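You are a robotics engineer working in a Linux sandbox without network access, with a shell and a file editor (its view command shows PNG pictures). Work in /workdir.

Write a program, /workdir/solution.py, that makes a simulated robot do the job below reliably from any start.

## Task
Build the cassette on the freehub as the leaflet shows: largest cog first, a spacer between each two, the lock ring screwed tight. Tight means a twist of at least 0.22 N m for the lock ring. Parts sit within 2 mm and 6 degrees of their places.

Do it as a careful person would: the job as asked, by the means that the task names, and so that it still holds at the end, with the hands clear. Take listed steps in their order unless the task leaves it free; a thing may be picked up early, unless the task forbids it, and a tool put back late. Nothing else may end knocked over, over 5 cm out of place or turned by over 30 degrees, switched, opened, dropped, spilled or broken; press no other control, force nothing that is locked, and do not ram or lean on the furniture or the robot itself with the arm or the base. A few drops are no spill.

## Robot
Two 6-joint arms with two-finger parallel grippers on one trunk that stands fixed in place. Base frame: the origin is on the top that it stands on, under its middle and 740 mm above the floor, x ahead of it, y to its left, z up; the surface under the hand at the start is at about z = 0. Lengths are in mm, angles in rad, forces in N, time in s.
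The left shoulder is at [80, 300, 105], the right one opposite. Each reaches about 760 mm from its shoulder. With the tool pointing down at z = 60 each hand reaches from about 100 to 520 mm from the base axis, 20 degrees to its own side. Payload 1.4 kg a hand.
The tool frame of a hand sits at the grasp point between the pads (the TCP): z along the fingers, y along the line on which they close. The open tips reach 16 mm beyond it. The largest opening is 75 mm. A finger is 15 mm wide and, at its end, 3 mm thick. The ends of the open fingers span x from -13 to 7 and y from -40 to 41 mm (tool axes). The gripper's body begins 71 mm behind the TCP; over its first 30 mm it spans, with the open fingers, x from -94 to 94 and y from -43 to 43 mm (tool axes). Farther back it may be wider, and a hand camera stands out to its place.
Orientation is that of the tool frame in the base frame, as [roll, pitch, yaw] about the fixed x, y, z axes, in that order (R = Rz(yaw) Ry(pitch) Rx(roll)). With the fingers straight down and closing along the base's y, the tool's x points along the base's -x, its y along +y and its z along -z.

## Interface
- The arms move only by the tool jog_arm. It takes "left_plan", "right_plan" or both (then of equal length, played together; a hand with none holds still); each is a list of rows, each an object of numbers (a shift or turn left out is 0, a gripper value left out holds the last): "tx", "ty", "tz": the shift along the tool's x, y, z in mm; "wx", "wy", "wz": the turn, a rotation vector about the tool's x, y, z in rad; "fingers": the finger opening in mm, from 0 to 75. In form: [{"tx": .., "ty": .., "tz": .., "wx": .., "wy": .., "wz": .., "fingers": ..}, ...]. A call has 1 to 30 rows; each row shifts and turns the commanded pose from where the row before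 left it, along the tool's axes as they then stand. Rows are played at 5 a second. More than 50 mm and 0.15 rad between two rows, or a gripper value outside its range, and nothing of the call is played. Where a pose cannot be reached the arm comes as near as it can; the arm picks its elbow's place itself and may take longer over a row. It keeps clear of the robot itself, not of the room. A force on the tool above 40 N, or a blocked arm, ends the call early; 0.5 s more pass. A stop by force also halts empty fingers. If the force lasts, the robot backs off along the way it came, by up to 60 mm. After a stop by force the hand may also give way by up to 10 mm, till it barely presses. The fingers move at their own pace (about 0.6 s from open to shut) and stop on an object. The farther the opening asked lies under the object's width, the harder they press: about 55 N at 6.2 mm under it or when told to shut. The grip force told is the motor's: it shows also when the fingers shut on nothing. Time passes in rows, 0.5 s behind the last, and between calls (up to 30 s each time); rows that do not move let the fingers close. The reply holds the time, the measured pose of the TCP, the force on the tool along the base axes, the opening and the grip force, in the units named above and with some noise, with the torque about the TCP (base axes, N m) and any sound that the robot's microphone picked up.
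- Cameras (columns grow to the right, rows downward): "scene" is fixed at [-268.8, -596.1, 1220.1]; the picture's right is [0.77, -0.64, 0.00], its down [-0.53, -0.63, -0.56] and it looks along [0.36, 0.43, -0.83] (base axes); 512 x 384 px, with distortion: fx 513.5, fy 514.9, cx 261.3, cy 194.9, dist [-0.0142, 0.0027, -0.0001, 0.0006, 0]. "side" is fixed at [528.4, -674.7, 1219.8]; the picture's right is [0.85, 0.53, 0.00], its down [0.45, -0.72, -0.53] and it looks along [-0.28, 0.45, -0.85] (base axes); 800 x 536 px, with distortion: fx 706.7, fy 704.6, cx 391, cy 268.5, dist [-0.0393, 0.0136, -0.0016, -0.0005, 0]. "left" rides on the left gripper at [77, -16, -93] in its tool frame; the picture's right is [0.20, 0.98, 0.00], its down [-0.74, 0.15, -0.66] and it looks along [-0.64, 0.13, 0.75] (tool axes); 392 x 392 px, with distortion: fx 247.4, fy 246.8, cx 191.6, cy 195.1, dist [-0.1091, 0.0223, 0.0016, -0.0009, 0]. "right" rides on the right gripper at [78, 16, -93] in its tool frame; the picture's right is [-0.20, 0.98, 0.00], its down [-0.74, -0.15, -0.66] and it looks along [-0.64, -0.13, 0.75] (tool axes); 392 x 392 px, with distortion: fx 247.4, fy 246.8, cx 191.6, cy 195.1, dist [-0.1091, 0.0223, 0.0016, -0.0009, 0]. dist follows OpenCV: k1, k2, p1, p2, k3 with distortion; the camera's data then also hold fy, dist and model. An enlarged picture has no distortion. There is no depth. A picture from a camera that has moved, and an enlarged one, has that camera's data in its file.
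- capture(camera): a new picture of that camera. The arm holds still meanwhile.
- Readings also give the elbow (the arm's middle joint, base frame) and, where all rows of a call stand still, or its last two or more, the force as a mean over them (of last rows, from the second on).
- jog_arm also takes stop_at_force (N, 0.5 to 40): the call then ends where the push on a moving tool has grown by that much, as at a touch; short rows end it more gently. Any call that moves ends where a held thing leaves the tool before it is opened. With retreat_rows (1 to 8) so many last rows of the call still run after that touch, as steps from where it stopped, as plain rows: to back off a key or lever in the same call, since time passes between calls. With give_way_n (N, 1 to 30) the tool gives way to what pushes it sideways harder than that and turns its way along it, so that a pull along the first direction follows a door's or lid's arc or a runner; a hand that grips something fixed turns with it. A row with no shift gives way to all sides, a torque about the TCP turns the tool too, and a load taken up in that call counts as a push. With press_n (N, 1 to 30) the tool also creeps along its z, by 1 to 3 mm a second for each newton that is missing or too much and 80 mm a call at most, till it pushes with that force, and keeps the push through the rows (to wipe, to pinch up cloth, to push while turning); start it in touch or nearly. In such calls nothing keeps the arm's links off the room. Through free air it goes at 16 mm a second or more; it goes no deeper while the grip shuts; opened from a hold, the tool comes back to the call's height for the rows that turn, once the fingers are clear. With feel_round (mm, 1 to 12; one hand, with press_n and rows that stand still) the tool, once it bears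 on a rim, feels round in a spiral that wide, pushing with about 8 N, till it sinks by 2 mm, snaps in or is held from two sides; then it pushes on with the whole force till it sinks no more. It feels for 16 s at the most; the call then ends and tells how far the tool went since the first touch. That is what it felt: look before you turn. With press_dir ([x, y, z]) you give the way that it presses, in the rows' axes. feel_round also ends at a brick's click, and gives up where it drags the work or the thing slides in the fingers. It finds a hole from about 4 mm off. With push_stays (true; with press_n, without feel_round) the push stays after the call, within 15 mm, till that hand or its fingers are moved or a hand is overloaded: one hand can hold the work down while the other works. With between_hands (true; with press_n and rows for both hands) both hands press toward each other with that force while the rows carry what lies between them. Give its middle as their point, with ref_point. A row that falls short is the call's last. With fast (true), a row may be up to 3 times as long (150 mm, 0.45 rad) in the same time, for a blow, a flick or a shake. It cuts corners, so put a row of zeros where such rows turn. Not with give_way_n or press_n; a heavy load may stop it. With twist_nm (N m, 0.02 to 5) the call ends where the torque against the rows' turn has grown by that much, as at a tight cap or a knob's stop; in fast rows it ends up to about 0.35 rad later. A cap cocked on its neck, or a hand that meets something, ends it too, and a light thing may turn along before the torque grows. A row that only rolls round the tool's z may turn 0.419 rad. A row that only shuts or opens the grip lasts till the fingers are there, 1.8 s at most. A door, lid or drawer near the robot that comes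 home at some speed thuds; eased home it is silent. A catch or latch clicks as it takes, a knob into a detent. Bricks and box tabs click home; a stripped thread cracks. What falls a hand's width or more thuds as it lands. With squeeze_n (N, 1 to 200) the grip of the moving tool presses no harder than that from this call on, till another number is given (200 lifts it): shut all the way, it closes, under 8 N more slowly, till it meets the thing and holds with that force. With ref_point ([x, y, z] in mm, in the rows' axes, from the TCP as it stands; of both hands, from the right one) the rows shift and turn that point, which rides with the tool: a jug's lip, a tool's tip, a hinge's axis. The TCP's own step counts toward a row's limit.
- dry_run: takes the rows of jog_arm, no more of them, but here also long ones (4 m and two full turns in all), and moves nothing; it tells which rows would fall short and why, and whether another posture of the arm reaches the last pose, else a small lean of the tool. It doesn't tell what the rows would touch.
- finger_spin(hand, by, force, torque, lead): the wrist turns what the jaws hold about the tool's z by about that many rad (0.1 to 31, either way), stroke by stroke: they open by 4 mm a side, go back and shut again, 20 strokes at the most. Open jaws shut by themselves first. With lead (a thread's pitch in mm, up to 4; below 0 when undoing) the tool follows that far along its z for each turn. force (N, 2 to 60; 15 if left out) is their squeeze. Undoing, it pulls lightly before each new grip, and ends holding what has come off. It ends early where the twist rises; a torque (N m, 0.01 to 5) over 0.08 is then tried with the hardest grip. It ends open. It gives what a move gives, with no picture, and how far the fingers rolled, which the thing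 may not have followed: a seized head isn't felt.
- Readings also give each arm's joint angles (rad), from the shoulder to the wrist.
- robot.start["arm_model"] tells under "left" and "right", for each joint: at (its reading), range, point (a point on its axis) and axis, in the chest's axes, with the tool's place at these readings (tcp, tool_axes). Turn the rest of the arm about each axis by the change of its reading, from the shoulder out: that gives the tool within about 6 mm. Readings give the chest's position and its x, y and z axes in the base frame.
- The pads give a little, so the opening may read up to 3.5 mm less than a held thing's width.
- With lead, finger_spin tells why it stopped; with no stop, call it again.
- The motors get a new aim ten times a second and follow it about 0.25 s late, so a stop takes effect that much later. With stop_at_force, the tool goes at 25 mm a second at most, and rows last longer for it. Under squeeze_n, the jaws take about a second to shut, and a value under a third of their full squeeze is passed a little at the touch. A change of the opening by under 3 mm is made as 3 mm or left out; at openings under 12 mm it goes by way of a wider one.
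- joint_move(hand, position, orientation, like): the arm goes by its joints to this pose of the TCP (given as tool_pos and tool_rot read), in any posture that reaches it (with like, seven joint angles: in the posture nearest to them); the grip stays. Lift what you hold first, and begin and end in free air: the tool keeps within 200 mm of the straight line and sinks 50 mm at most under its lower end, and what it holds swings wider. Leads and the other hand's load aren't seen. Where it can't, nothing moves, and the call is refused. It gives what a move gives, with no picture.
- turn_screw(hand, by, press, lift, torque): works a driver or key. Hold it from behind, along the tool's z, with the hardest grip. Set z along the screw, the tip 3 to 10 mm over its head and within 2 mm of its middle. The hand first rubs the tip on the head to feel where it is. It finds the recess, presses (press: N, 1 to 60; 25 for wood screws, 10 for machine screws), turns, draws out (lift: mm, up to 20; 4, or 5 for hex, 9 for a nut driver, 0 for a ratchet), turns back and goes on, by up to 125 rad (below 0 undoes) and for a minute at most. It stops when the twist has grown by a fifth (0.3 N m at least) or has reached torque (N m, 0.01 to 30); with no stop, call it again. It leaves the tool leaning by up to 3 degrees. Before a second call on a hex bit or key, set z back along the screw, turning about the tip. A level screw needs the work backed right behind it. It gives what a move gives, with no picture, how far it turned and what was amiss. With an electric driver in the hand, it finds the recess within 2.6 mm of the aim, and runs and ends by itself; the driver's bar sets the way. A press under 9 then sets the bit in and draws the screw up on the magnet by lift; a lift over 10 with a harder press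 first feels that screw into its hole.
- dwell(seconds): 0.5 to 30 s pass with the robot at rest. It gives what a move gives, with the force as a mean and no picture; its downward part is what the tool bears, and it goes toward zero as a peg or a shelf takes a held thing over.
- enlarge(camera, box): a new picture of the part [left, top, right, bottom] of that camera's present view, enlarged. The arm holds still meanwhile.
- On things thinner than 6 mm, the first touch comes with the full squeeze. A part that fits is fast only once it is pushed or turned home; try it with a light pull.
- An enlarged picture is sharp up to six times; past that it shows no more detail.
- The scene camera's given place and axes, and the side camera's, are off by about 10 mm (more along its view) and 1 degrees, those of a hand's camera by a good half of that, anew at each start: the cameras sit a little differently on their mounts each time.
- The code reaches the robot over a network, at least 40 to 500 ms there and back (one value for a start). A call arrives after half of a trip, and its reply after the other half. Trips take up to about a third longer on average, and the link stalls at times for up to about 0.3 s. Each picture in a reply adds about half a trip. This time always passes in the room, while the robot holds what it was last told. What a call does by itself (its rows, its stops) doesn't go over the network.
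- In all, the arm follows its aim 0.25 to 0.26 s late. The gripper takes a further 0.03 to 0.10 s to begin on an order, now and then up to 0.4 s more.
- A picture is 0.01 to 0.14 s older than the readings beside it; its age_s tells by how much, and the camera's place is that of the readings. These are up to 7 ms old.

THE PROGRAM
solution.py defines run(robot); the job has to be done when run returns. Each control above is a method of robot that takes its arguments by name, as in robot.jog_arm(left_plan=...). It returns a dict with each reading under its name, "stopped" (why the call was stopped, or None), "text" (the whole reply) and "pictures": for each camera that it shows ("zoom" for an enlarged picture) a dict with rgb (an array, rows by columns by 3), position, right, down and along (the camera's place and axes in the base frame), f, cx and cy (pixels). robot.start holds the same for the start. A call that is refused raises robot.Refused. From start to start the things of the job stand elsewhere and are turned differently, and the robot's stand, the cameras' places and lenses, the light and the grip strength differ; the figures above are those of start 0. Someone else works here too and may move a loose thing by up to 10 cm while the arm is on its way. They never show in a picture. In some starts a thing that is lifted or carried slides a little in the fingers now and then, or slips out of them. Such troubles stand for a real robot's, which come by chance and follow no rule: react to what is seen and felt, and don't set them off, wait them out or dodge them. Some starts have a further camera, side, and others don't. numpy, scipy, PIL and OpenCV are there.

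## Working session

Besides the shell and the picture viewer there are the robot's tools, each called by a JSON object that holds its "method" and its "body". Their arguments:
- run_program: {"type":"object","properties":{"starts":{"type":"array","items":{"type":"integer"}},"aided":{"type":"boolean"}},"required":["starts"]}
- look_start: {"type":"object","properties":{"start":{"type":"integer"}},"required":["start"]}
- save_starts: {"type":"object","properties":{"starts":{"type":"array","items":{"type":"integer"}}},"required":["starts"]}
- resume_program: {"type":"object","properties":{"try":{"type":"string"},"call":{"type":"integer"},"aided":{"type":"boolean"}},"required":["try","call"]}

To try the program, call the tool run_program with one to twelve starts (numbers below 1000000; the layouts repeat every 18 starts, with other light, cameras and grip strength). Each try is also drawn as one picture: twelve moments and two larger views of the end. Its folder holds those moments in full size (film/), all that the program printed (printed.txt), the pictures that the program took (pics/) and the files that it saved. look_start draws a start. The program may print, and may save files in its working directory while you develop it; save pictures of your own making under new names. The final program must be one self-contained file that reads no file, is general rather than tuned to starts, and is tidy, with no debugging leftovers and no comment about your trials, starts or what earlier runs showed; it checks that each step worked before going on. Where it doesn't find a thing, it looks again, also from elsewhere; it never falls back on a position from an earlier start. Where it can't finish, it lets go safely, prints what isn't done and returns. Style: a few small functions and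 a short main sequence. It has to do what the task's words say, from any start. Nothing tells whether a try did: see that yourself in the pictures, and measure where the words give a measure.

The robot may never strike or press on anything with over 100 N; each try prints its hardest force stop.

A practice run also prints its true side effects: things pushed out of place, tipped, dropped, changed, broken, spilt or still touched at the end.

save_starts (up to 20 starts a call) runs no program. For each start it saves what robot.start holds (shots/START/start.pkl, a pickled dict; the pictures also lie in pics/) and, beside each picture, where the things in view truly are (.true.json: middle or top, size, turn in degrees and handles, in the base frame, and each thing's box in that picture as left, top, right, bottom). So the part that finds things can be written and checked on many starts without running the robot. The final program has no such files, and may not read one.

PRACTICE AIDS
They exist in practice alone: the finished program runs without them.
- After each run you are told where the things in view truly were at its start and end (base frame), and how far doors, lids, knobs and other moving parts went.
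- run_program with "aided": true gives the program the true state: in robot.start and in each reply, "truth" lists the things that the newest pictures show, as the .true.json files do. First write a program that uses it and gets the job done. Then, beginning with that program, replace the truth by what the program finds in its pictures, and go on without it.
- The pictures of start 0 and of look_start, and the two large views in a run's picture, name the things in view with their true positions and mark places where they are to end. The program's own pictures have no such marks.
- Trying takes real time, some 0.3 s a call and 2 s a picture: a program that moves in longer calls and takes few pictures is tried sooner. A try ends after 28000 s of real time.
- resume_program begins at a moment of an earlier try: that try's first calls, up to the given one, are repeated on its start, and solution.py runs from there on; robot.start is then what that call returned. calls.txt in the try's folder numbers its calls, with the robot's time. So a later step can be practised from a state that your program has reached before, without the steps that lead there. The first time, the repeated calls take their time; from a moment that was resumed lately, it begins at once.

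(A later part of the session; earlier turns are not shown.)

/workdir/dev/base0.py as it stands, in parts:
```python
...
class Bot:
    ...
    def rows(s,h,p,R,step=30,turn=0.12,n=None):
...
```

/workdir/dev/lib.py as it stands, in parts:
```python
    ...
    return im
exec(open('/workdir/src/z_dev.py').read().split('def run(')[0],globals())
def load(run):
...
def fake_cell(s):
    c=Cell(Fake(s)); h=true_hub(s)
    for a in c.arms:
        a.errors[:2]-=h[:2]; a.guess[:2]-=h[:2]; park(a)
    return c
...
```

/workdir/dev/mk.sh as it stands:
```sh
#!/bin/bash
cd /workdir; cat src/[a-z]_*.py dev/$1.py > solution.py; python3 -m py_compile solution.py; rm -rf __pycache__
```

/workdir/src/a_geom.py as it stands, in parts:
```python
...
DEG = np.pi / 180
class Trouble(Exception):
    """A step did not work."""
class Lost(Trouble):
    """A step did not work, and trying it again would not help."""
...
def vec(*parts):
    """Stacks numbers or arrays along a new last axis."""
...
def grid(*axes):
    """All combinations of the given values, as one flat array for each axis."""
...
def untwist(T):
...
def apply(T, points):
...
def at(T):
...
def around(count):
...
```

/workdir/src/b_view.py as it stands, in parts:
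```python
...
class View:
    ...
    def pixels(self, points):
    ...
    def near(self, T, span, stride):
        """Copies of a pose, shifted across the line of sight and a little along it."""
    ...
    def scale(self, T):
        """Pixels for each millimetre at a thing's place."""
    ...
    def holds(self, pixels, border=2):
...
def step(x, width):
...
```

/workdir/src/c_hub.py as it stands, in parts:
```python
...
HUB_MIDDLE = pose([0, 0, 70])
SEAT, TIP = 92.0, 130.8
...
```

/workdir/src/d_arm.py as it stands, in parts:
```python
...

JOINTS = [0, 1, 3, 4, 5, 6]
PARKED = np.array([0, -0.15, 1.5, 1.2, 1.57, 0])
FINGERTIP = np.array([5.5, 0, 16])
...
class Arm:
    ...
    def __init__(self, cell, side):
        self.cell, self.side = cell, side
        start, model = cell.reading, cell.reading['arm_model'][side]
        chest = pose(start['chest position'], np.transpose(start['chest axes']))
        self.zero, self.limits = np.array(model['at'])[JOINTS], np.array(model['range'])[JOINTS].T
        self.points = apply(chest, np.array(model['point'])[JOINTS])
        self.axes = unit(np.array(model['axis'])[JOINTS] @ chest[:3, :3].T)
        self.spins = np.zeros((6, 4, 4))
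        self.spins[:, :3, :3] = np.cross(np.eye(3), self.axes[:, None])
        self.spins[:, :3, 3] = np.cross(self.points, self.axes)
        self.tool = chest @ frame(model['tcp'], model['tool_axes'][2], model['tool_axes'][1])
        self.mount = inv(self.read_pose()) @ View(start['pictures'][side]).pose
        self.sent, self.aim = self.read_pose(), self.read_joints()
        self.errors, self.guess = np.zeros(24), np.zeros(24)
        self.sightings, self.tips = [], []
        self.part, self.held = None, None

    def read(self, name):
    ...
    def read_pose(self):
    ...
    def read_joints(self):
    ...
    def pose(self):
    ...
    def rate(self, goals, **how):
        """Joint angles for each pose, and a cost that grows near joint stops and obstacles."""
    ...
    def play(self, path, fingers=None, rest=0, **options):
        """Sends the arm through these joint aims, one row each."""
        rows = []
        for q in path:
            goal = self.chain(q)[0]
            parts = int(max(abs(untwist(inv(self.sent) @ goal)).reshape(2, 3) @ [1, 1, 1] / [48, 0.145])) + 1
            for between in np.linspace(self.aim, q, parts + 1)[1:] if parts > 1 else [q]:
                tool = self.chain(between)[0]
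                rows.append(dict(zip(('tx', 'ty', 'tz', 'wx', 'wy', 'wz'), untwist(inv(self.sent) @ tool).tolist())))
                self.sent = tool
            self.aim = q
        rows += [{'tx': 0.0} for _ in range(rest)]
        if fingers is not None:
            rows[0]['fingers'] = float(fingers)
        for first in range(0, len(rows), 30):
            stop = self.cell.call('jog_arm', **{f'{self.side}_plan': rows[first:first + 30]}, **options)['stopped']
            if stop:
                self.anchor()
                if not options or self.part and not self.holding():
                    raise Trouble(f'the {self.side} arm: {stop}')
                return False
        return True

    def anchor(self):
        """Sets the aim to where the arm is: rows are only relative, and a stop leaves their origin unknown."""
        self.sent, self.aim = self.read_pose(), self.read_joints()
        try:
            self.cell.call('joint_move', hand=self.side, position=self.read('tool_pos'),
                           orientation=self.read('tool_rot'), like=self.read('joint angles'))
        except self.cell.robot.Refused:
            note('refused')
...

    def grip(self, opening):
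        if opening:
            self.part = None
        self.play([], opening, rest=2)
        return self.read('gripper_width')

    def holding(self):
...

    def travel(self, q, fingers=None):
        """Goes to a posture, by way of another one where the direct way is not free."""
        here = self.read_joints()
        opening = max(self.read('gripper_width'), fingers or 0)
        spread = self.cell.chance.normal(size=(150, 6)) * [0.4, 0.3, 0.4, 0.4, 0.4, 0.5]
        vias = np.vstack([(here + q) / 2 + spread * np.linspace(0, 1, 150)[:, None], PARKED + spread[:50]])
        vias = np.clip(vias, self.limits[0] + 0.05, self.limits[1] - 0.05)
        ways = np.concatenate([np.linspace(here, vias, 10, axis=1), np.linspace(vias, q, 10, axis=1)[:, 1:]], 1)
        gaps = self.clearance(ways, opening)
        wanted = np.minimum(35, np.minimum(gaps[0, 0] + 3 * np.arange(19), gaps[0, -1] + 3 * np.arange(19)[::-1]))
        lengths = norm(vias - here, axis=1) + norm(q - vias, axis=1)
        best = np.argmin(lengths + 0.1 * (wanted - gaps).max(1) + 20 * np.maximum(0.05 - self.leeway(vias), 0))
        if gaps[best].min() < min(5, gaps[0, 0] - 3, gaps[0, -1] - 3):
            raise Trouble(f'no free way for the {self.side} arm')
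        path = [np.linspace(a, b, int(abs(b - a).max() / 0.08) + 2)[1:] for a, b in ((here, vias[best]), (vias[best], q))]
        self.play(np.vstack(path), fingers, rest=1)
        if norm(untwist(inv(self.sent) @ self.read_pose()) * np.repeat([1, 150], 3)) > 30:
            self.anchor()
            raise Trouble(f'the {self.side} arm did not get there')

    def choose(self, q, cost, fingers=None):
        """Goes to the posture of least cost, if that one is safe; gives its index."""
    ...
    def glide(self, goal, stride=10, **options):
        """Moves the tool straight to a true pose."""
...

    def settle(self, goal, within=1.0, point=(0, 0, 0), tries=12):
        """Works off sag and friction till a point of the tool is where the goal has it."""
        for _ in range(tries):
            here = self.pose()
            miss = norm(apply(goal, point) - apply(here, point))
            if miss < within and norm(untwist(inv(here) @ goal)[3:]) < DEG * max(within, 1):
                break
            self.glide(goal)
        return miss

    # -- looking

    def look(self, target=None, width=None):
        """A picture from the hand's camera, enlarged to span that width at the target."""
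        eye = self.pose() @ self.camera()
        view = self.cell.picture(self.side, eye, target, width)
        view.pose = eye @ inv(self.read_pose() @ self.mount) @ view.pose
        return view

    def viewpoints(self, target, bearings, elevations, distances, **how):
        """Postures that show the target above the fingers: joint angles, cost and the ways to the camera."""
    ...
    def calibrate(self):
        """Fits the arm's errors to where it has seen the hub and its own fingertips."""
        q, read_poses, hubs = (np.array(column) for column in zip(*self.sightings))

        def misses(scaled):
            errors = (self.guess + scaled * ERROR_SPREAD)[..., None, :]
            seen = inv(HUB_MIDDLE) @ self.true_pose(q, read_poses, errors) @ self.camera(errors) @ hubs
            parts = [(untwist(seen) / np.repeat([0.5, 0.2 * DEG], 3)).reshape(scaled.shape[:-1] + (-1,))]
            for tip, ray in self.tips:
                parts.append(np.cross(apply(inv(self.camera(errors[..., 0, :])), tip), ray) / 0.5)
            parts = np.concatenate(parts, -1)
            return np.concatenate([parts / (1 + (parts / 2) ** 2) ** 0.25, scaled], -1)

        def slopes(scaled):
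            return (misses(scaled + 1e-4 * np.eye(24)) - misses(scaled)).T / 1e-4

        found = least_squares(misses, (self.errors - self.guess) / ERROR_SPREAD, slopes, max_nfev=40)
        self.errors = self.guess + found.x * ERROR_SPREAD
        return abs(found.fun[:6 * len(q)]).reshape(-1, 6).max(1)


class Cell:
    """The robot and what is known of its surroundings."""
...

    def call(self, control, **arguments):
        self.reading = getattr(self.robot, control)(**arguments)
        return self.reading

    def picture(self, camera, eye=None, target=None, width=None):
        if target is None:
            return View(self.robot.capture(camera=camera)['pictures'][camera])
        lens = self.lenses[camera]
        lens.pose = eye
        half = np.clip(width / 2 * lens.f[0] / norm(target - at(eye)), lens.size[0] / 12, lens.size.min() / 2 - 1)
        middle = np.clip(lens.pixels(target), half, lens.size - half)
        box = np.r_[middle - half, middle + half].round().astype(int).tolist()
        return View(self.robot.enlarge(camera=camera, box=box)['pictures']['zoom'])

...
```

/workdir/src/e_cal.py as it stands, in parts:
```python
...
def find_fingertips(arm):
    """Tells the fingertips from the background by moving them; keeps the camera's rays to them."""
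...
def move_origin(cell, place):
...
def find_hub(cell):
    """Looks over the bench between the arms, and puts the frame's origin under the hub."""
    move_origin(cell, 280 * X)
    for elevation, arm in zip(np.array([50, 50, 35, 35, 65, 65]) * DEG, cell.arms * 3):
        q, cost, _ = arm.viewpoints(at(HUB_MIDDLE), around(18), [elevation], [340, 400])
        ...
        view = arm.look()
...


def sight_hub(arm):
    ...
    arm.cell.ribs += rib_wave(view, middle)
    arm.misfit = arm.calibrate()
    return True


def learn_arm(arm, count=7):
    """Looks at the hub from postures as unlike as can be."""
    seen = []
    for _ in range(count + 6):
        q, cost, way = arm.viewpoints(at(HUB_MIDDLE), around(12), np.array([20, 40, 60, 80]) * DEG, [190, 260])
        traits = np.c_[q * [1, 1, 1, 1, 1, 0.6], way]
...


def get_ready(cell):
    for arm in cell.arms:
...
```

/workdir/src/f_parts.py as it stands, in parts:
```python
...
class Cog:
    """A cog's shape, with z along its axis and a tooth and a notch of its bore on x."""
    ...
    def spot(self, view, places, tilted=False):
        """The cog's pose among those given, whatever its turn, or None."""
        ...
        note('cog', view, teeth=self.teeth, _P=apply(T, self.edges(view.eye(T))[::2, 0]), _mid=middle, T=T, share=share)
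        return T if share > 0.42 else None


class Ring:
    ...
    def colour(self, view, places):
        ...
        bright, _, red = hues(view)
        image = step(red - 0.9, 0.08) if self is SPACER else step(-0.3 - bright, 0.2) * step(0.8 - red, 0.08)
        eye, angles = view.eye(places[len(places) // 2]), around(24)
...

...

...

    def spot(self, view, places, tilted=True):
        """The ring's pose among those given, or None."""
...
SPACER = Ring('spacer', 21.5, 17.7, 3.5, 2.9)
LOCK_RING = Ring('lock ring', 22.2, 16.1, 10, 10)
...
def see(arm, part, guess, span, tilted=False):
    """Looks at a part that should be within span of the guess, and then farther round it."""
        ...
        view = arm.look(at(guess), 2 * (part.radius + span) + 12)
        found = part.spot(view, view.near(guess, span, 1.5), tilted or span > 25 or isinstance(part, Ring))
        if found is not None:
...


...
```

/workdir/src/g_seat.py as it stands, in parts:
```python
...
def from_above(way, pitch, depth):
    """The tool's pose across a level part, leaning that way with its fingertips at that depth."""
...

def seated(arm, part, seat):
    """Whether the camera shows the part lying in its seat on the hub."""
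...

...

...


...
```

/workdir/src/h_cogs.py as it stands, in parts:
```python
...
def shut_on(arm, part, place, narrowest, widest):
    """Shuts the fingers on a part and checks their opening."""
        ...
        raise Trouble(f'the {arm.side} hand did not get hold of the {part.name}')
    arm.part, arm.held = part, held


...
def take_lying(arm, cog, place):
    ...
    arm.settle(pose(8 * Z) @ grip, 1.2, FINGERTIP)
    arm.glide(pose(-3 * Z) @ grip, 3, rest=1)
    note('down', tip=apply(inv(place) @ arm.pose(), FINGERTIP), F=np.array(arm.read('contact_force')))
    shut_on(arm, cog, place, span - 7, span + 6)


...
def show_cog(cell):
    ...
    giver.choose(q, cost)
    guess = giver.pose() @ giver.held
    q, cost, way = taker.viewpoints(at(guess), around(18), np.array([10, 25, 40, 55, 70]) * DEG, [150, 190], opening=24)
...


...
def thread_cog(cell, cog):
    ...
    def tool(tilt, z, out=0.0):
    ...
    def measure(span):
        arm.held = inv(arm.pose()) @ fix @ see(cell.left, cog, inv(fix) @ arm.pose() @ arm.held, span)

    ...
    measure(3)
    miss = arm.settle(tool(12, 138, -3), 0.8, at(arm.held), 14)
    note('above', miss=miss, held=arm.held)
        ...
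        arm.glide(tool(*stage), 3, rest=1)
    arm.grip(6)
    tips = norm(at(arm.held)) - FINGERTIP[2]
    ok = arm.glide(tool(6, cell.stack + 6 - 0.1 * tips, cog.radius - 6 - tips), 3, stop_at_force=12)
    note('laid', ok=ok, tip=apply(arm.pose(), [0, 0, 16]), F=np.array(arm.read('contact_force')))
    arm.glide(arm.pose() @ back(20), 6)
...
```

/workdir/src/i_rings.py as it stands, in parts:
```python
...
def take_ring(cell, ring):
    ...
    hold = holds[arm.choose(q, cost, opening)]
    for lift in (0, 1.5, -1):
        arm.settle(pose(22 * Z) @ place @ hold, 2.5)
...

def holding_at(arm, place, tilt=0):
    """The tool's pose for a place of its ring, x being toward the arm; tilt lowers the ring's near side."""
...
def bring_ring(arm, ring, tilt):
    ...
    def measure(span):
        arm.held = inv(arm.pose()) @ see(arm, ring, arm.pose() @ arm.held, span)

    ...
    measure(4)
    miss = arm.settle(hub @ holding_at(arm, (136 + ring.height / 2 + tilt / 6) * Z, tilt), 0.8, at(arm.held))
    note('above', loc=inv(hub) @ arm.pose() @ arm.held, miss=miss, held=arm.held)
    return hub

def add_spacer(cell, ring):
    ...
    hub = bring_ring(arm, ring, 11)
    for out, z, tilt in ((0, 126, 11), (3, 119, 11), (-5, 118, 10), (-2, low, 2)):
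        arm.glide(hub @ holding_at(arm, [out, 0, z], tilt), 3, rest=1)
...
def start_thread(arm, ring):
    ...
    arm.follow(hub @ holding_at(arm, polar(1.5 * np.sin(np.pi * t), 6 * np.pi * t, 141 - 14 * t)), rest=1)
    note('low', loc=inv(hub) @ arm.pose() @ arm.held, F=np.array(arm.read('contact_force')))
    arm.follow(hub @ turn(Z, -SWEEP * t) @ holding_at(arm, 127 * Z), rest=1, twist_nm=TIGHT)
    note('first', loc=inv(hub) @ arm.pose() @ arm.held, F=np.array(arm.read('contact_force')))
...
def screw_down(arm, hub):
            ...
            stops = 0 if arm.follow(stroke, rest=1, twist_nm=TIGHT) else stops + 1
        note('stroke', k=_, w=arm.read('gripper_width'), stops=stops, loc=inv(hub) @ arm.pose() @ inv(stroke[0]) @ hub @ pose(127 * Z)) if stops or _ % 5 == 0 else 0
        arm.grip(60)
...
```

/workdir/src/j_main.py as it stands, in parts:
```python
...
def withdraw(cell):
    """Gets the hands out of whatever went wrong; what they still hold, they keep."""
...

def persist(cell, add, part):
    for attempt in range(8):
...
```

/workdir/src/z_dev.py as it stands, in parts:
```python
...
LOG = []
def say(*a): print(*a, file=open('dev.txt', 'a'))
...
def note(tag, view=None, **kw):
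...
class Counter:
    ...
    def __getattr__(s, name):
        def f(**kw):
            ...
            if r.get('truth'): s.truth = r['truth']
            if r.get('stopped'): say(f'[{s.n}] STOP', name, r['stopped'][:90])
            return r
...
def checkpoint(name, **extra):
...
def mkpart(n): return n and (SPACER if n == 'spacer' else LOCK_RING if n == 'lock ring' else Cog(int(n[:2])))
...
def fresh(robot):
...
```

View /workdir/runs/026_start7/film.png

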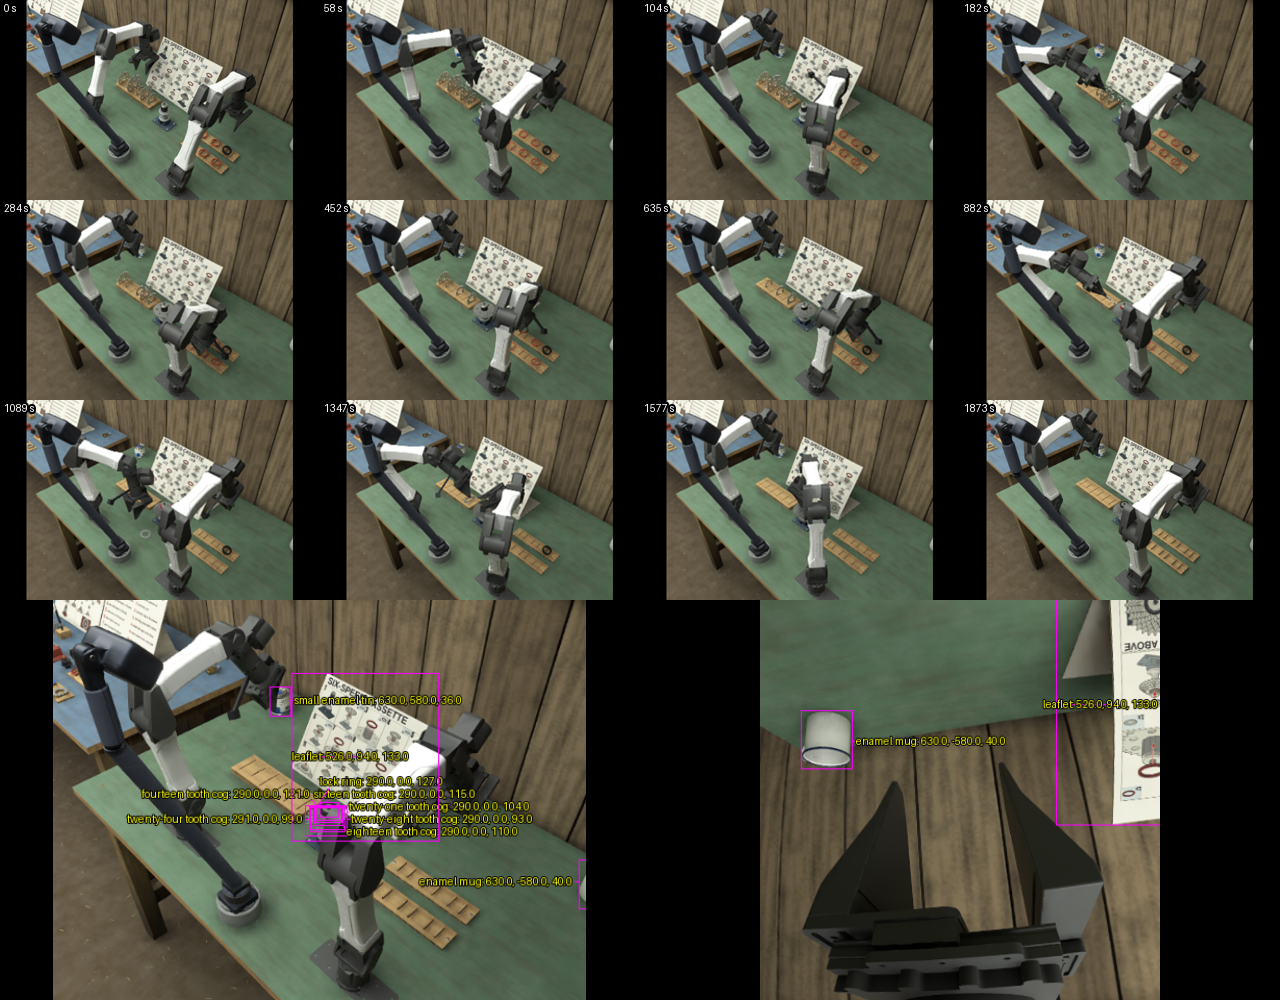

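```bash
cd /workdir/dev; python3 s7.py 024 026 2>&1 | tail -32; cat > s8.py <<'EOF'
from lib import *
import re
# settle sequences: calls before 'above'
for r in sorted(glob.glob('/workdir/runs/026*')):
    L=pickle.load(open(r+'/log.pkl','rb')); o=[]
    for a,b in zip(L,L[1:]):
        if b['tag']=='above': o.append(b['n']-a['n'])
    print(r[-8:],o)
EOF
python3 s8.py; sed -n 1,3p ../runs/026_start7/calls.txt; ls ../runs/026_start7 | head -30; du -sh ../runs; df -h /workdir | tail -1
```

```text
024_start3 spac min [ 0.83  0.36 -0.43 -0.22 57.  ] max [ 1.27  0.4   0.03  0.5  87.  ]
024_start3 lock min [ 0.15  0.32 -0.57 -0.04 63.  ] max [ 0.2   0.39 -0.07  0.04 75.  ]
024_start5 spac min [ 0.86  0.35 -0.36 -0.17 61.  ] max [ 1.38  0.4   0.09  0.38 96.  ]
024_start5 lock min [ 0.2   0.39 -0.96  0.03 69.  ] max [ 0.22  0.39 -0.85  0.07 79.  ]
024_start8 spac min [ 1.21  0.39 -0.43 -0.09 63.  ] max [ 1.39  0.4  -0.05  0.43 81.  ]
026_start10 spac min [ 0.67  0.35 -0.29 -0.16 74.  ] max [  1.36   0.39   0.11   0.36 106.  ]
026_start10 lock min [ 0.2   0.39 -0.93 -0.09 76.  ] max [ 0.21  0.39 -0.74  0.11 94.  ]
026_start11 spac min [ 0.84  0.35 -0.47 -0.09 50.  ] max [ 1.39  0.4   0.18  0.35 73.  ]
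026_start11 lock min [ 0.21  0.39 -0.94  0.   47.  ] max [ 0.22  0.41 -0.84  0.12 59.  ]
026_start12 spac min [ 0.86  0.34 -0.45 -0.48 56.  ] max [ 1.4   0.42  0.02  0.34 88.  ]
026_start12 lock min [ 0.17  0.35 -0.8   0.   61.  ] max [ 0.22  0.39 -0.24  0.01 77.  ]
026_start16 spac min [ 0.88  0.35 -0.27  0.01 52.  ] max [ 1.4   0.41  0.02  0.36 79.  ]
026_start16 lock min [ 0.19  0.4  -0.88  0.11 50.  ] max [ 0.21  0.4  -0.71  0.11 71.  ]
026_start7 spac min [ 0.66  0.35 -0.37 -0.02 61.  ] max [ 1.3   0.4   0.27  0.47 88.  ]
026_start7 lock min [ 0.18  0.39 -0.97 -0.04 65.  ] max [ 0.22  0.39 -0.96  0.04 78.  ]
026_start9 spac min [ 0.81  0.37 -0.22 -0.16 42.  ] max [ 1.24  0.41  0.37  0.32 59.  ]
026_start9 lock min [ 0.21  0.4  -0.85  0.1  42.  ] max [ 0.22  0.42 -0.78  0.14 55.  ]
_start10 [14, 3, 5, 2, 1, 3, 10, 2, 8, 3, 7, 3]
_start11 [5, 1, 1, 7, 3, 2, 1, 5, 14, 2, 7, 12]
_start12 [13, 1, 8, 3, 4, 12, 8, 1, 14, 8, 3, 5]
_start16 [4, 5, 1, 1, 9, 3, 4, 1, 7, 3, 1, 5]
6_start7 [8, 1, 6, 6, 7, 12, 14, 5, 1, 5, 14, 5]
6_start9 [6, 3, 6, 2, 1, 3, 3, 3, 14, 4, 9, 4]
1 1.1 s jog_arm
2 1.4 s enlarge
3 2.9 s jog_arm
calls.txt
cp_cog14.pkl
cp_cog16.pkl
cp_cog18.pkl
cp_cog21.pkl
cp_cog24.pkl
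cp_cog28.pkl
cp_ready.pkl
cp_ring14.pkl
cp_spacer16.pkl
cp_spacer18.pkl
cp_spacer21.pkl
cp_spacer24.pkl
cp_spacer28.pkl
dev.txt
film
film.png
log.pkl
pics
printed.txt
solution.py
2.3G	../runs
/dev/vda        252G  3.9G   78G   5% /
```

```bash
cd /workdir/dev; cat > s9.py <<'EOF'
from lib import *
for r in [d for r in sys.argv[1:] for d in sorted(glob.glob(f'/workdir/runs/{r}*'))]:
    L=pickle.load(open(r+'/log.pkl','rb')); o=[]; k=[]
    for a,b in zip(L,L[1:]):
        if a['tag']=='low' and b['tag'] not in('low','first'): o.append(at(a['loc']).round().astype(int).tolist())
        if a['tag']=='low' and b['tag']=='first': k=[at(a['loc']).round(1).tolist(),at(b['loc']).round(1).tolist()]
    print(r[-8:],o,k,[(l['k'],l['stops'],l['w']) for l in L if l['tag']=='stroke' and l['stops']], 'Fmax',max(norm(l['F']) for l in L if 'F' in l).round(1))
EOF
python3 s9.py 026; grep -h STOP ../runs/026*/dev.txt | cut -c1-100 | sed 's/\[[0-9]*\]//' | sort | uniq -c
```

```text
_start10 [[-1, 0, 110], [-1, 0, 110], [-1, 0, 111], [-1, 1, 114], [0, 0, 122]] [[0.3, -0.3, 131.4], [1.2, -2.6, 131.4]] [(21, 1, 43.4), (22, 2, 43.4)] Fmax 4.5
_start11 [[-1, 0, 109], [-1, 1, 110], [-1, 0, 110], [-1, 0, 115], [-1, 1, 119]] [[0.6, 0.6, 131.6], [1.6, -1.5, 131.6]] [(21, 1, 43.5), (22, 2, 43.5)] Fmax 5.4
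_start12 [[-1, 0, 110], [-1, 0, 110], [-1, -1, 110], [-1, 0, 113], [-1, 1, 122]] [[-0.2, -0.1, 132.5], [0.5, -2.1, 131.1]] [(21, 1, 43.7), (22, 2, 43.4)] Fmax 4.9
_start16 [[-1, 1, 109], [-1, -1, 110], [-1, 0, 110], [-1, 0, 114], [-1, 1, 119]] [[0.9, 1.2, 134.3], [0.1, 1.1, 137.1]] [(22, 1, 43.4), (23, 2, 43.4)] Fmax 4.1
6_start7 [[-2, 1, 109], [-1, 0, 110], [-1, 1, 111], [0, 0, 112], [-1, 0, 119]] [[1.2, -1.0, 131.6], [1.1, -2.9, 131.3]] [(21, 1, 43.5), (22, 2, 43.5)] Fmax 5.6
6_start9 [[-1, 1, 110], [-1, 1, 110], [-1, 1, 109], [-1, 0, 114], [-2, -1, 121]] [[-0.5, 0.1, 131.4], [0.7, -1.5, 130.9]] [(21, 1, 43.5), (22, 2, 43.5)] Fmax 6.2
      1  STOP jog_arm stopped in row 18 (right hand): the torque grew by the amount asked; the commande
      1  STOP jog_arm stopped in row 19 (right hand): the torque grew by the amount asked; the commande
      1  STOP jog_arm stopped in row 20 (right hand): the torque grew by the amount asked; the commande
      1  STOP jog_arm stopped in row 22 (right hand): the torque grew by the amount asked; the commande
      1  STOP jog_arm stopped in row 23 (right hand): the torque grew by the amount asked; the commande
      7  STOP jog_arm stopped in row 3 (right hand): the torque grew by the amount asked; the commanded
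      1  STOP jog_arm stopped in row 4 (left hand): the held thing left the tool; the commanded pose is
      1  STOP jog_arm stopped in row 7 (right hand): the held thing left the tool; the commanded pose i
```

```bash
cd /workdir; cp -r src dev/old2; cat > dev/ed.py <<'EOF'
def sub(f,a,b):
    f='/workdir/src/'+f; s=open(f).read(); assert s.count(a)==1,(f,s.count(a),a); open(f,'w').write(s.replace(a,b))
def between(f,a,b,new):
    f='/workdir/src/'+f; s=open(f).read(); i=s.index(a); j=s.index(b,i+1) if b else len(s); open(f,'w').write(s[:i]+new+s[j:])
EOF
cd dev; python3 - <<'EOF'
from ed import *
between('d_arm.py',"            stop = self.cell.call('jog_arm'","    def grip(",'''            stop = self.cell.call('jog_arm', **{f'{self.side}_plan': rows[first:first + 30]}, **options)
            if stop:
                self.anchor()
                if not options or self.part and not self.holding():
                    raise Trouble(f'the {self.side} arm: {stop}')
                return False
        return True

    def anchor(self):
        """Sets the aim to where the arm is: rows are only relative, and a stop leaves their origin unknown."""
        self.sent, self.aim = self.read_pose(), self.read_joints()
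        self.cell.call('joint_move', hand=self.side, position=self.read('tool_pos'),
                       orientation=self.read('tool_rot'), like=self.read('joint angles'))

''')
between('d_arm.py',"    def call(","    def picture(",'''    def call(self, control, **arguments):
        """Makes a move and keeps its readings; gives the reason if it was cut short or refused."""
        try:
            self.reading = getattr(self.robot, control)(**arguments)
        except self.robot.Refused as refusal:
            note('refused', why=str(refusal)[:150])
            return f'refused ({refusal})'
        return self.reading['stopped']

''')
between('d_arm.py',"    def settle(","    # -- looking",'''    def settle(self, goal, within=1.0, point=(0, 0, 0), tries=12):
        """Works off sag and friction till a point of the tool is where the goal has it."""
        for slack in within * np.linspace(1, 2, tries):
            here = self.pose()
            if (norm(apply(goal, point) - apply(here, point)) < slack
                    and norm(untwist(inv(here) @ goal)[3:]) < DEG * max(slack, 1)):
                return
            self.glide(goal)

''')
sub('d_arm.py',"        self.errors, self.guess = np.zeros(24), np.zeros(24)\n","        self.guess = np.r_[-WORK_AHEAD, np.zeros(23)]\n        self.errors = self.guess.copy()\n")
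sub('d_arm.py',"JOINTS = [0, 1, 3, 4, 5, 6]\n","WORK_AHEAD = 280.0\nJOINTS = [0, 1, 3, 4, 5, 6]\n")
sub('d_arm.py',"        return abs(found.fun[:6 * len(q)]).reshape(-1, 6).max(1)\n","        note('misfit', worst=abs(found.fun[:6 * len(q)]).max()) if len(q) > 6 else 0\n")
sub('d_arm.py',"    def travel(self",'''    def load(self):
        """The pose of the part in the fingers."""
        return self.pose() @ self.held

    def travel(self''')
sub('e_cal.py',"    move_origin(cell, 280 * X)\n","")
sub('e_cal.py',"arm.misfit = arm.calibrate()","arm.calibrate()")
between('e_cal.py',"def learn_arm","    seen = []",'''def learn_arm(cell, arm, count=7):
    """Looks at the hub from postures as unlike as can be."""
''')
sub('e_cal.py',"q, cost, way = arm.viewpoints(at(HUB_MIDDLE), around(12), np.array","q, cost, way = arm.viewpoints(at(HUB_MIDDLE), around(12) + cell.chance.uniform(-0.1, 0.1),\n                                      np.array")
between('e_cal.py',"def get_ready",None,'''def learn_fingers(cell, arm):
    find_fingertips(arm)
    arm.play(np.linspace(arm.aim, PARKED, 9)[1:])


''')
# thresholds
sub('f_parts.py',"step(red - 0.9, 0.08) if self is SPACER else step(-0.3 - bright, 0.2) * step(0.8 - red, 0.08)","step(red - 0.7, 0.08) if self is SPACER else step(-0.3 - bright, 0.2) * step(0.6 - red, 0.08)")
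sub('f_parts.py',"return T if share > 0.42 else None","return T if share > (0.42 if tilted else 0.34) else None")
sub('f_parts.py',"view.near(guess, span, 1.5), tilted or span > 25 or isinstance(part, Ring))","view.near(guess, span, 1.5), tilted or isinstance(part, Ring))")
# lowering
sub('g_seat.py',"def seated(",'''def sink(arm, goal):
    """Lowers the held part toward a pose of the tool, and checks that it has gone over the hub's tip."""
    for _ in range(3):
        arm.glide(goal, 3, rest=1)
        note('sink', name=arm.part.name, place=at(arm.load()), F=np.array(arm.read('contact_force')))
        if at(arm.load())[2] - arm.part.height / 2 < TIP - 2:
            return
    raise Trouble(f'the {arm.part.name} does not go over the hub')


def seated(''')
sub('h_cogs.py','''    arm.part, arm.held = part, held
''','''    arm.part, arm.held, arm.cell.lost = part, held, None
''')
sub('h_cogs.py','''    arm.glide(pose(-3 * Z) @ grip, 3, rest=1)
''','''    arm.glide(pose(-9 * Z) @ grip, 3, rest=1)
''')
sub('h_cogs.py',"guess = giver.pose() @ giver.held","guess = giver.load()")
sub('h_cogs.py',"inv(fix) @ arm.pose() @ arm.held","inv(fix) @ arm.load()")
between('h_cogs.py',"    miss = arm.settle(tool(12, 138","    arm.grip(6)",'''    arm.settle(tool(12, 138, -3), 0.8, at(arm.held), 24)
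    note('above', miss=norm(at(arm.load()) - at(tool(12, 138, -3) @ arm.held)), held=arm.held)
    for stage in ((12, 133, -3), (12, 133, 3), (10, 128, 1)):
        arm.glide(tool(*stage), 3, rest=1)
    sink(arm, tool(8, 125))
''')
sub('h_cogs.py',"    ok = arm.glide(tool(6,","    arm.glide(tool(6,")
sub('h_cogs.py',"note('laid', ok=ok, ","note('laid', ")
between('i_rings.py',"    for lift in (0, 1.5, -1):","def holding_at",'''    lift = 1.0 if place[2, 2] < np.cos(7 * DEG) else 0.0
    for _ in range(4):
        arm.settle(pose(22 * Z) @ place @ hold, 2.5)
        place = see(arm, ring, place, 10)
        grip = pose(lift * Z) @ place @ hold
        arm.settle(pose(8 * Z) @ grip, 1.5, FINGERTIP)
        arm.settle(grip, 1, FINGERTIP, 8)
        note('down', lift=lift, off=apply(arm.pose(), FINGERTIP) - apply(grip, FINGERTIP))
        try:
            shut_on(arm, ring, place, 2 * ring.radius - 4.5, 2 * ring.radius + 0.3)
            break
        except Trouble:
            lift += 1.5 if arm.read('gripper_width') > 2 * ring.radius else -2
            arm.grip(opening)
    else:
        raise Trouble(f'the {ring.name} does not stay in the fingers')
    arm.glide(pose(40 * Z) @ arm.pose())


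''')
sub('i_rings.py',"see(arm, ring, arm.pose() @ arm.held, span)","see(arm, ring, arm.load(), span)")
between('i_rings.py',"    miss = arm.settle(hub","    return hub",'''    goal = hub @ holding_at(arm, (136 + ring.height / 2 + tilt / 6) * Z, tilt)
    arm.settle(goal, 0.8, at(arm.held), 24)
    note('above', miss=norm(at(arm.load()) - at(goal @ arm.held)), held=arm.held)
''')
between('i_rings.py',"    for out, z, tilt in","    leave = ",'''    for out, z, tilt in ((0, 126, 11), (3, 119, 11), (-5, 118, 10)):
        arm.glide(hub @ holding_at(arm, [out, 0, z], tilt), 3, rest=1)
    sink(arm, hub @ holding_at(arm, [-2, 0, low], 2))
''')
sub('i_rings.py',"    note('low', loc=inv(hub) @ arm.pose() @ arm.held, F=np.array(arm.read('contact_force')))\n","    sink(arm, hub @ holding_at(arm, 129 * Z))\n")
sub('i_rings.py',"note('stroke', k=_, w=arm.read('gripper_width'), stops=stops,","note('stroke', k=_, w=arm.read('gripper_width'), stops=stops, M=np.array(arm.read('wrist_torque')),")
between('j_main.py',"def persist",None,'''def persist(cell, task, *arguments):
    """Carries out a task, and starts it afresh when something goes wrong."""
    for attempt in range(10):
        try:
            if attempt:
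                withdraw(cell)
            return task(cell, *arguments)
        except Lost:
            raise
        except Trouble as trouble:
            print(f'{trouble}; trying again')
            note('trouble', why=str(trouble)[:150])
    raise Lost('it went wrong too many times')


def let_go(cell):
    """Lays what the hands still hold on the free bench before the hub, and parks the arms."""
    for arm, side in zip(cell.arms, (1, -1)):
        if arm.holding():
            goals = pose([-130, 90 * side, 0]) @ from_above(around(12), 20 * DEG, 0)
            goals = pose(vec(0, 0, 6 - apply(goals @ arm.held, arm.part.balls)[..., 2].min(1))) @ goals
            arm.glide(goals[arm.choose(*arm.rate(pose(45 * Z) @ goals))])
            arm.grip(min(arm.read('gripper_width') + 20, 75))
            arm.glide(pose(45 * Z) @ arm.pose())
        arm.travel(PARKED)


def get_ready(cell):
    for arm in cell.arms:
        persist(cell, learn_fingers, arm)
    persist(cell, find_hub)
    for arm in cell.arms:
        persist(cell, learn_arm, arm)
    cell.ground = 32


def steps():
    for teeth in (28, 24, 21, 18, 16, 14):
        yield add_cog, Cog(teeth)
        yield (add_spacer, SPACER) if teeth > 14 else (add_lock_ring, LOCK_RING)


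def run(robot):
    cell, to_do = Cell(robot), list(steps())
    try:
        get_ready(cell)
        while to_do:
            persist(cell, *to_do[0])
            to_do.pop(0)
        print('The cassette is built and its lock ring is tight.')
    except Trouble as trouble:
        print(f'Giving up: {trouble}. Not done: ' + ', '.join(part.name for _, part in to_do))
        try:
            persist(cell, let_go)
        except Trouble:
            print('The hands could not be got clear.')


''')
sub('z_dev.py',"            if r.get('stopped')","            if any(w in r.get('text','').lower() for w in ('crack','thud','click')): say(f'[{s.n}] SOUND', [x for x in r['text'].split('\\n') if any(w in x.lower() for w in ('crack','thud','click'))])\n            if r.get('stopped')")
EOF
sed -i 's/a.errors\[:2\]-=h\[:2\]; a.guess\[:2\]-=h\[:2\]; park(a)/a.errors[:2]=-h[:2]; a.guess[:2]=-h[:2]; park(a)/' lib.py
cat > xd.py <<'EOF'
def experiment(robot):
    c=fresh(robot)
    get_ready(c); say('ribs',np.angle(c.ribs)/9/DEG%40); checkpoint('ready')
    last=0
    for add,part in steps():
        persist(c,add,part)
        if add is add_cog: last=part.teeth
        checkpoint(part.name.split()[-1]+str(last))
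    print('DONE', c.robot.n, c.reading['clock'])
EOF
cat > s10.py <<'EOF'
from lib import *
import time
for r in ('026_start9','026_start7','024_start3'):
    o=[]
    for l in load(r):
        if l['tag']=='ring' and at(l['T'])[2]<50 and l['share']>.6 and l['score']>.2:
            v=l['view']; R=mkpart(l['_ring']); LOG.clear()
            if v.scale(l['T'])>2.5: P=v.near(l['_mid'],10,1.5)
            else:
                points=at(l['_mid'])*[1,1,0]+10*Z+vec(*grid(np.arange(-120,121,2),np.arange(-120,121,2),[-8,5])); P=pose(points[v.holds(v.pixels(points),15)&(points[:,0]<160)])
            T=R.spot(v,P,True); n=LOG[-1]; o.append((round(float(norm(at(n['T'])-at(l['T']))),1),round(float(n['score']),2),round(float(n['share']),2)))
    print(r,o)
EOF
python3 s10.py
```

```text
026_start9 [(0.1, 0.98, 0.96), (5.6, 0.31, 0.43), (0.2, 0.98, 0.93), (0.0, 0.82, 0.92), (0.2, 0.98, 0.96), (4.1, 0.62, 0.39), (1.1, 0.86, 0.73), (0.0, 0.66, 0.96), (0.0, 0.66, 0.92), (0.1, 0.63, 0.92), (0.6, 0.86, 0.73), (2.3, 0.46, 0.5), (0.0, 0.69, 0.91), (0.0, 0.66, 0.9), (0.1, 0.85, 0.76), (4.3, 0.23, 0.39), (0.4, 0.97, 0.86), (5.2, 0.69, 0.52), (0.4, 0.7, 0.92), (4.8, 0.61, 0.3)]
026_start7 [(114.9, 0.98, 0.97), (5.8, 0.53, 0.43), (0.0, 0.98, 0.98), (4.8, 0.34, 0.33), (0.5, 0.98, 0.94), (12.5, 0.71, 0.37), (0.0, 0.87, 0.91), (0.0, 0.96, 0.92), (0.1, 0.96, 0.93), (0.1, 0.9, 0.79), (0.0, 0.6, 0.9), (0.1, 0.68, 0.92), (5.7, 0.58, 0.26)]
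024_start3 [(108.6, 0.95, 0.98), (5.6, 0.39, 0.32), (64.8, 0.98, 0.96), (0.0, 0.94, 0.9), (0.0, 0.95, 0.9), (0.0, 0.95, 0.91), (1.0, 0.95, 0.97), (0.0, 0.94, 0.9), (0.0, 0.94, 0.94), (0.0, 0.98, 0.87), (177.3, 0.98, 0.97), (2.9, 0.57, 0.37), (0.3, 0.98, 0.96), (9.0, 0.35, 0.25), (2.7, 0.97, 0.95), (0.0, 0.98, 0.86), (0.1, 0.98, 0.85), (0.0, 0.98, 0.86), (0.5, 0.97, 0.96), (0.0, 0.98, 0.89), (0.0, 0.98, 0.9), (0.1, 0.98, 0.83), (0.1, 0.98, 0.92), (6.5, 0.57, 0.47), (2.6, 0.96, 0.9), (0.0, 0.98, 0.88), (0.0, 0.98, 0.84), (0.0, 0.98, 0.92), (0.0, 0.97, 0.91), (0.1, 0.99, 0.85), (0.0, 0.98, 0.89), (0.1, 0.59, 0.91), (8.0, 0.4, 0.28)]
```

```bash
cd /workdir/dev; sed -i "s/P=v.near(l\['_mid'\],10,1.5)/P=v.near(pose([3,-3,2])@level(l['T']),10,1.5)/" s10.py; python3 s10.py; ./mk.sh xd
```

```text
026_start9 [(0.1, 0.98, 0.96), (0.0, 0.83, 0.92), (0.2, 0.98, 0.93), (0.0, 0.81, 0.92), (0.2, 0.98, 0.96), (0.0, 0.92, 0.94), (1.1, 0.86, 0.73), (0.0, 0.66, 0.96), (0.0, 0.66, 0.92), (0.0, 0.64, 0.93), (0.6, 0.86, 0.73), (3.9, 0.69, 0.56), (0.0, 0.69, 0.91), (0.1, 0.66, 0.91), (0.1, 0.85, 0.76), (0.0, 0.65, 0.95), (0.4, 0.97, 0.86), (0.1, 0.81, 0.88), (0.4, 0.7, 0.92), (0.0, 0.7, 0.65)]
026_start7 [(114.9, 0.98, 0.97), (0.0, 0.81, 0.93), (0.0, 0.98, 0.98), (0.0, 0.9, 0.96), (0.5, 0.98, 0.94), (0.0, 0.85, 0.96), (0.0, 0.87, 0.91), (0.0, 0.96, 0.92), (0.0, 0.96, 0.93), (0.1, 0.9, 0.79), (0.0, 0.6, 0.92), (0.1, 0.68, 0.92), (0.0, 0.71, 0.65)]
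024_start3 [(108.6, 0.95, 0.98), (0.1, 0.84, 0.9), (64.8, 0.98, 0.96), (0.0, 0.94, 0.91), (0.0, 0.95, 0.89), (0.0, 0.95, 0.91), (1.0, 0.95, 0.97), (0.0, 0.94, 0.91), (0.1, 0.94, 0.93), (0.1, 0.98, 0.86), (177.3, 0.98, 0.97), (0.0, 0.73, 0.9), (0.3, 0.98, 0.96), (0.0, 0.9, 0.92), (2.7, 0.97, 0.95), (0.0, 0.98, 0.85), (0.1, 0.98, 0.86), (0.0, 0.98, 0.88), (0.5, 0.97, 0.96), (0.1, 0.98, 0.88), (0.1, 0.98, 0.89), (0.0, 0.98, 0.83), (0.1, 0.98, 0.92), (0.1, 0.8, 0.79), (2.6, 0.96, 0.9), (0.0, 0.98, 0.88), (0.0, 0.98, 0.86), (0.0, 0.99, 0.92), (0.0, 0.97, 0.91), (0.0, 0.99, 0.85), (0.1, 0.98, 0.89), (0.1, 0.59, 0.91), (0.0, 0.44, 0.76)]
```

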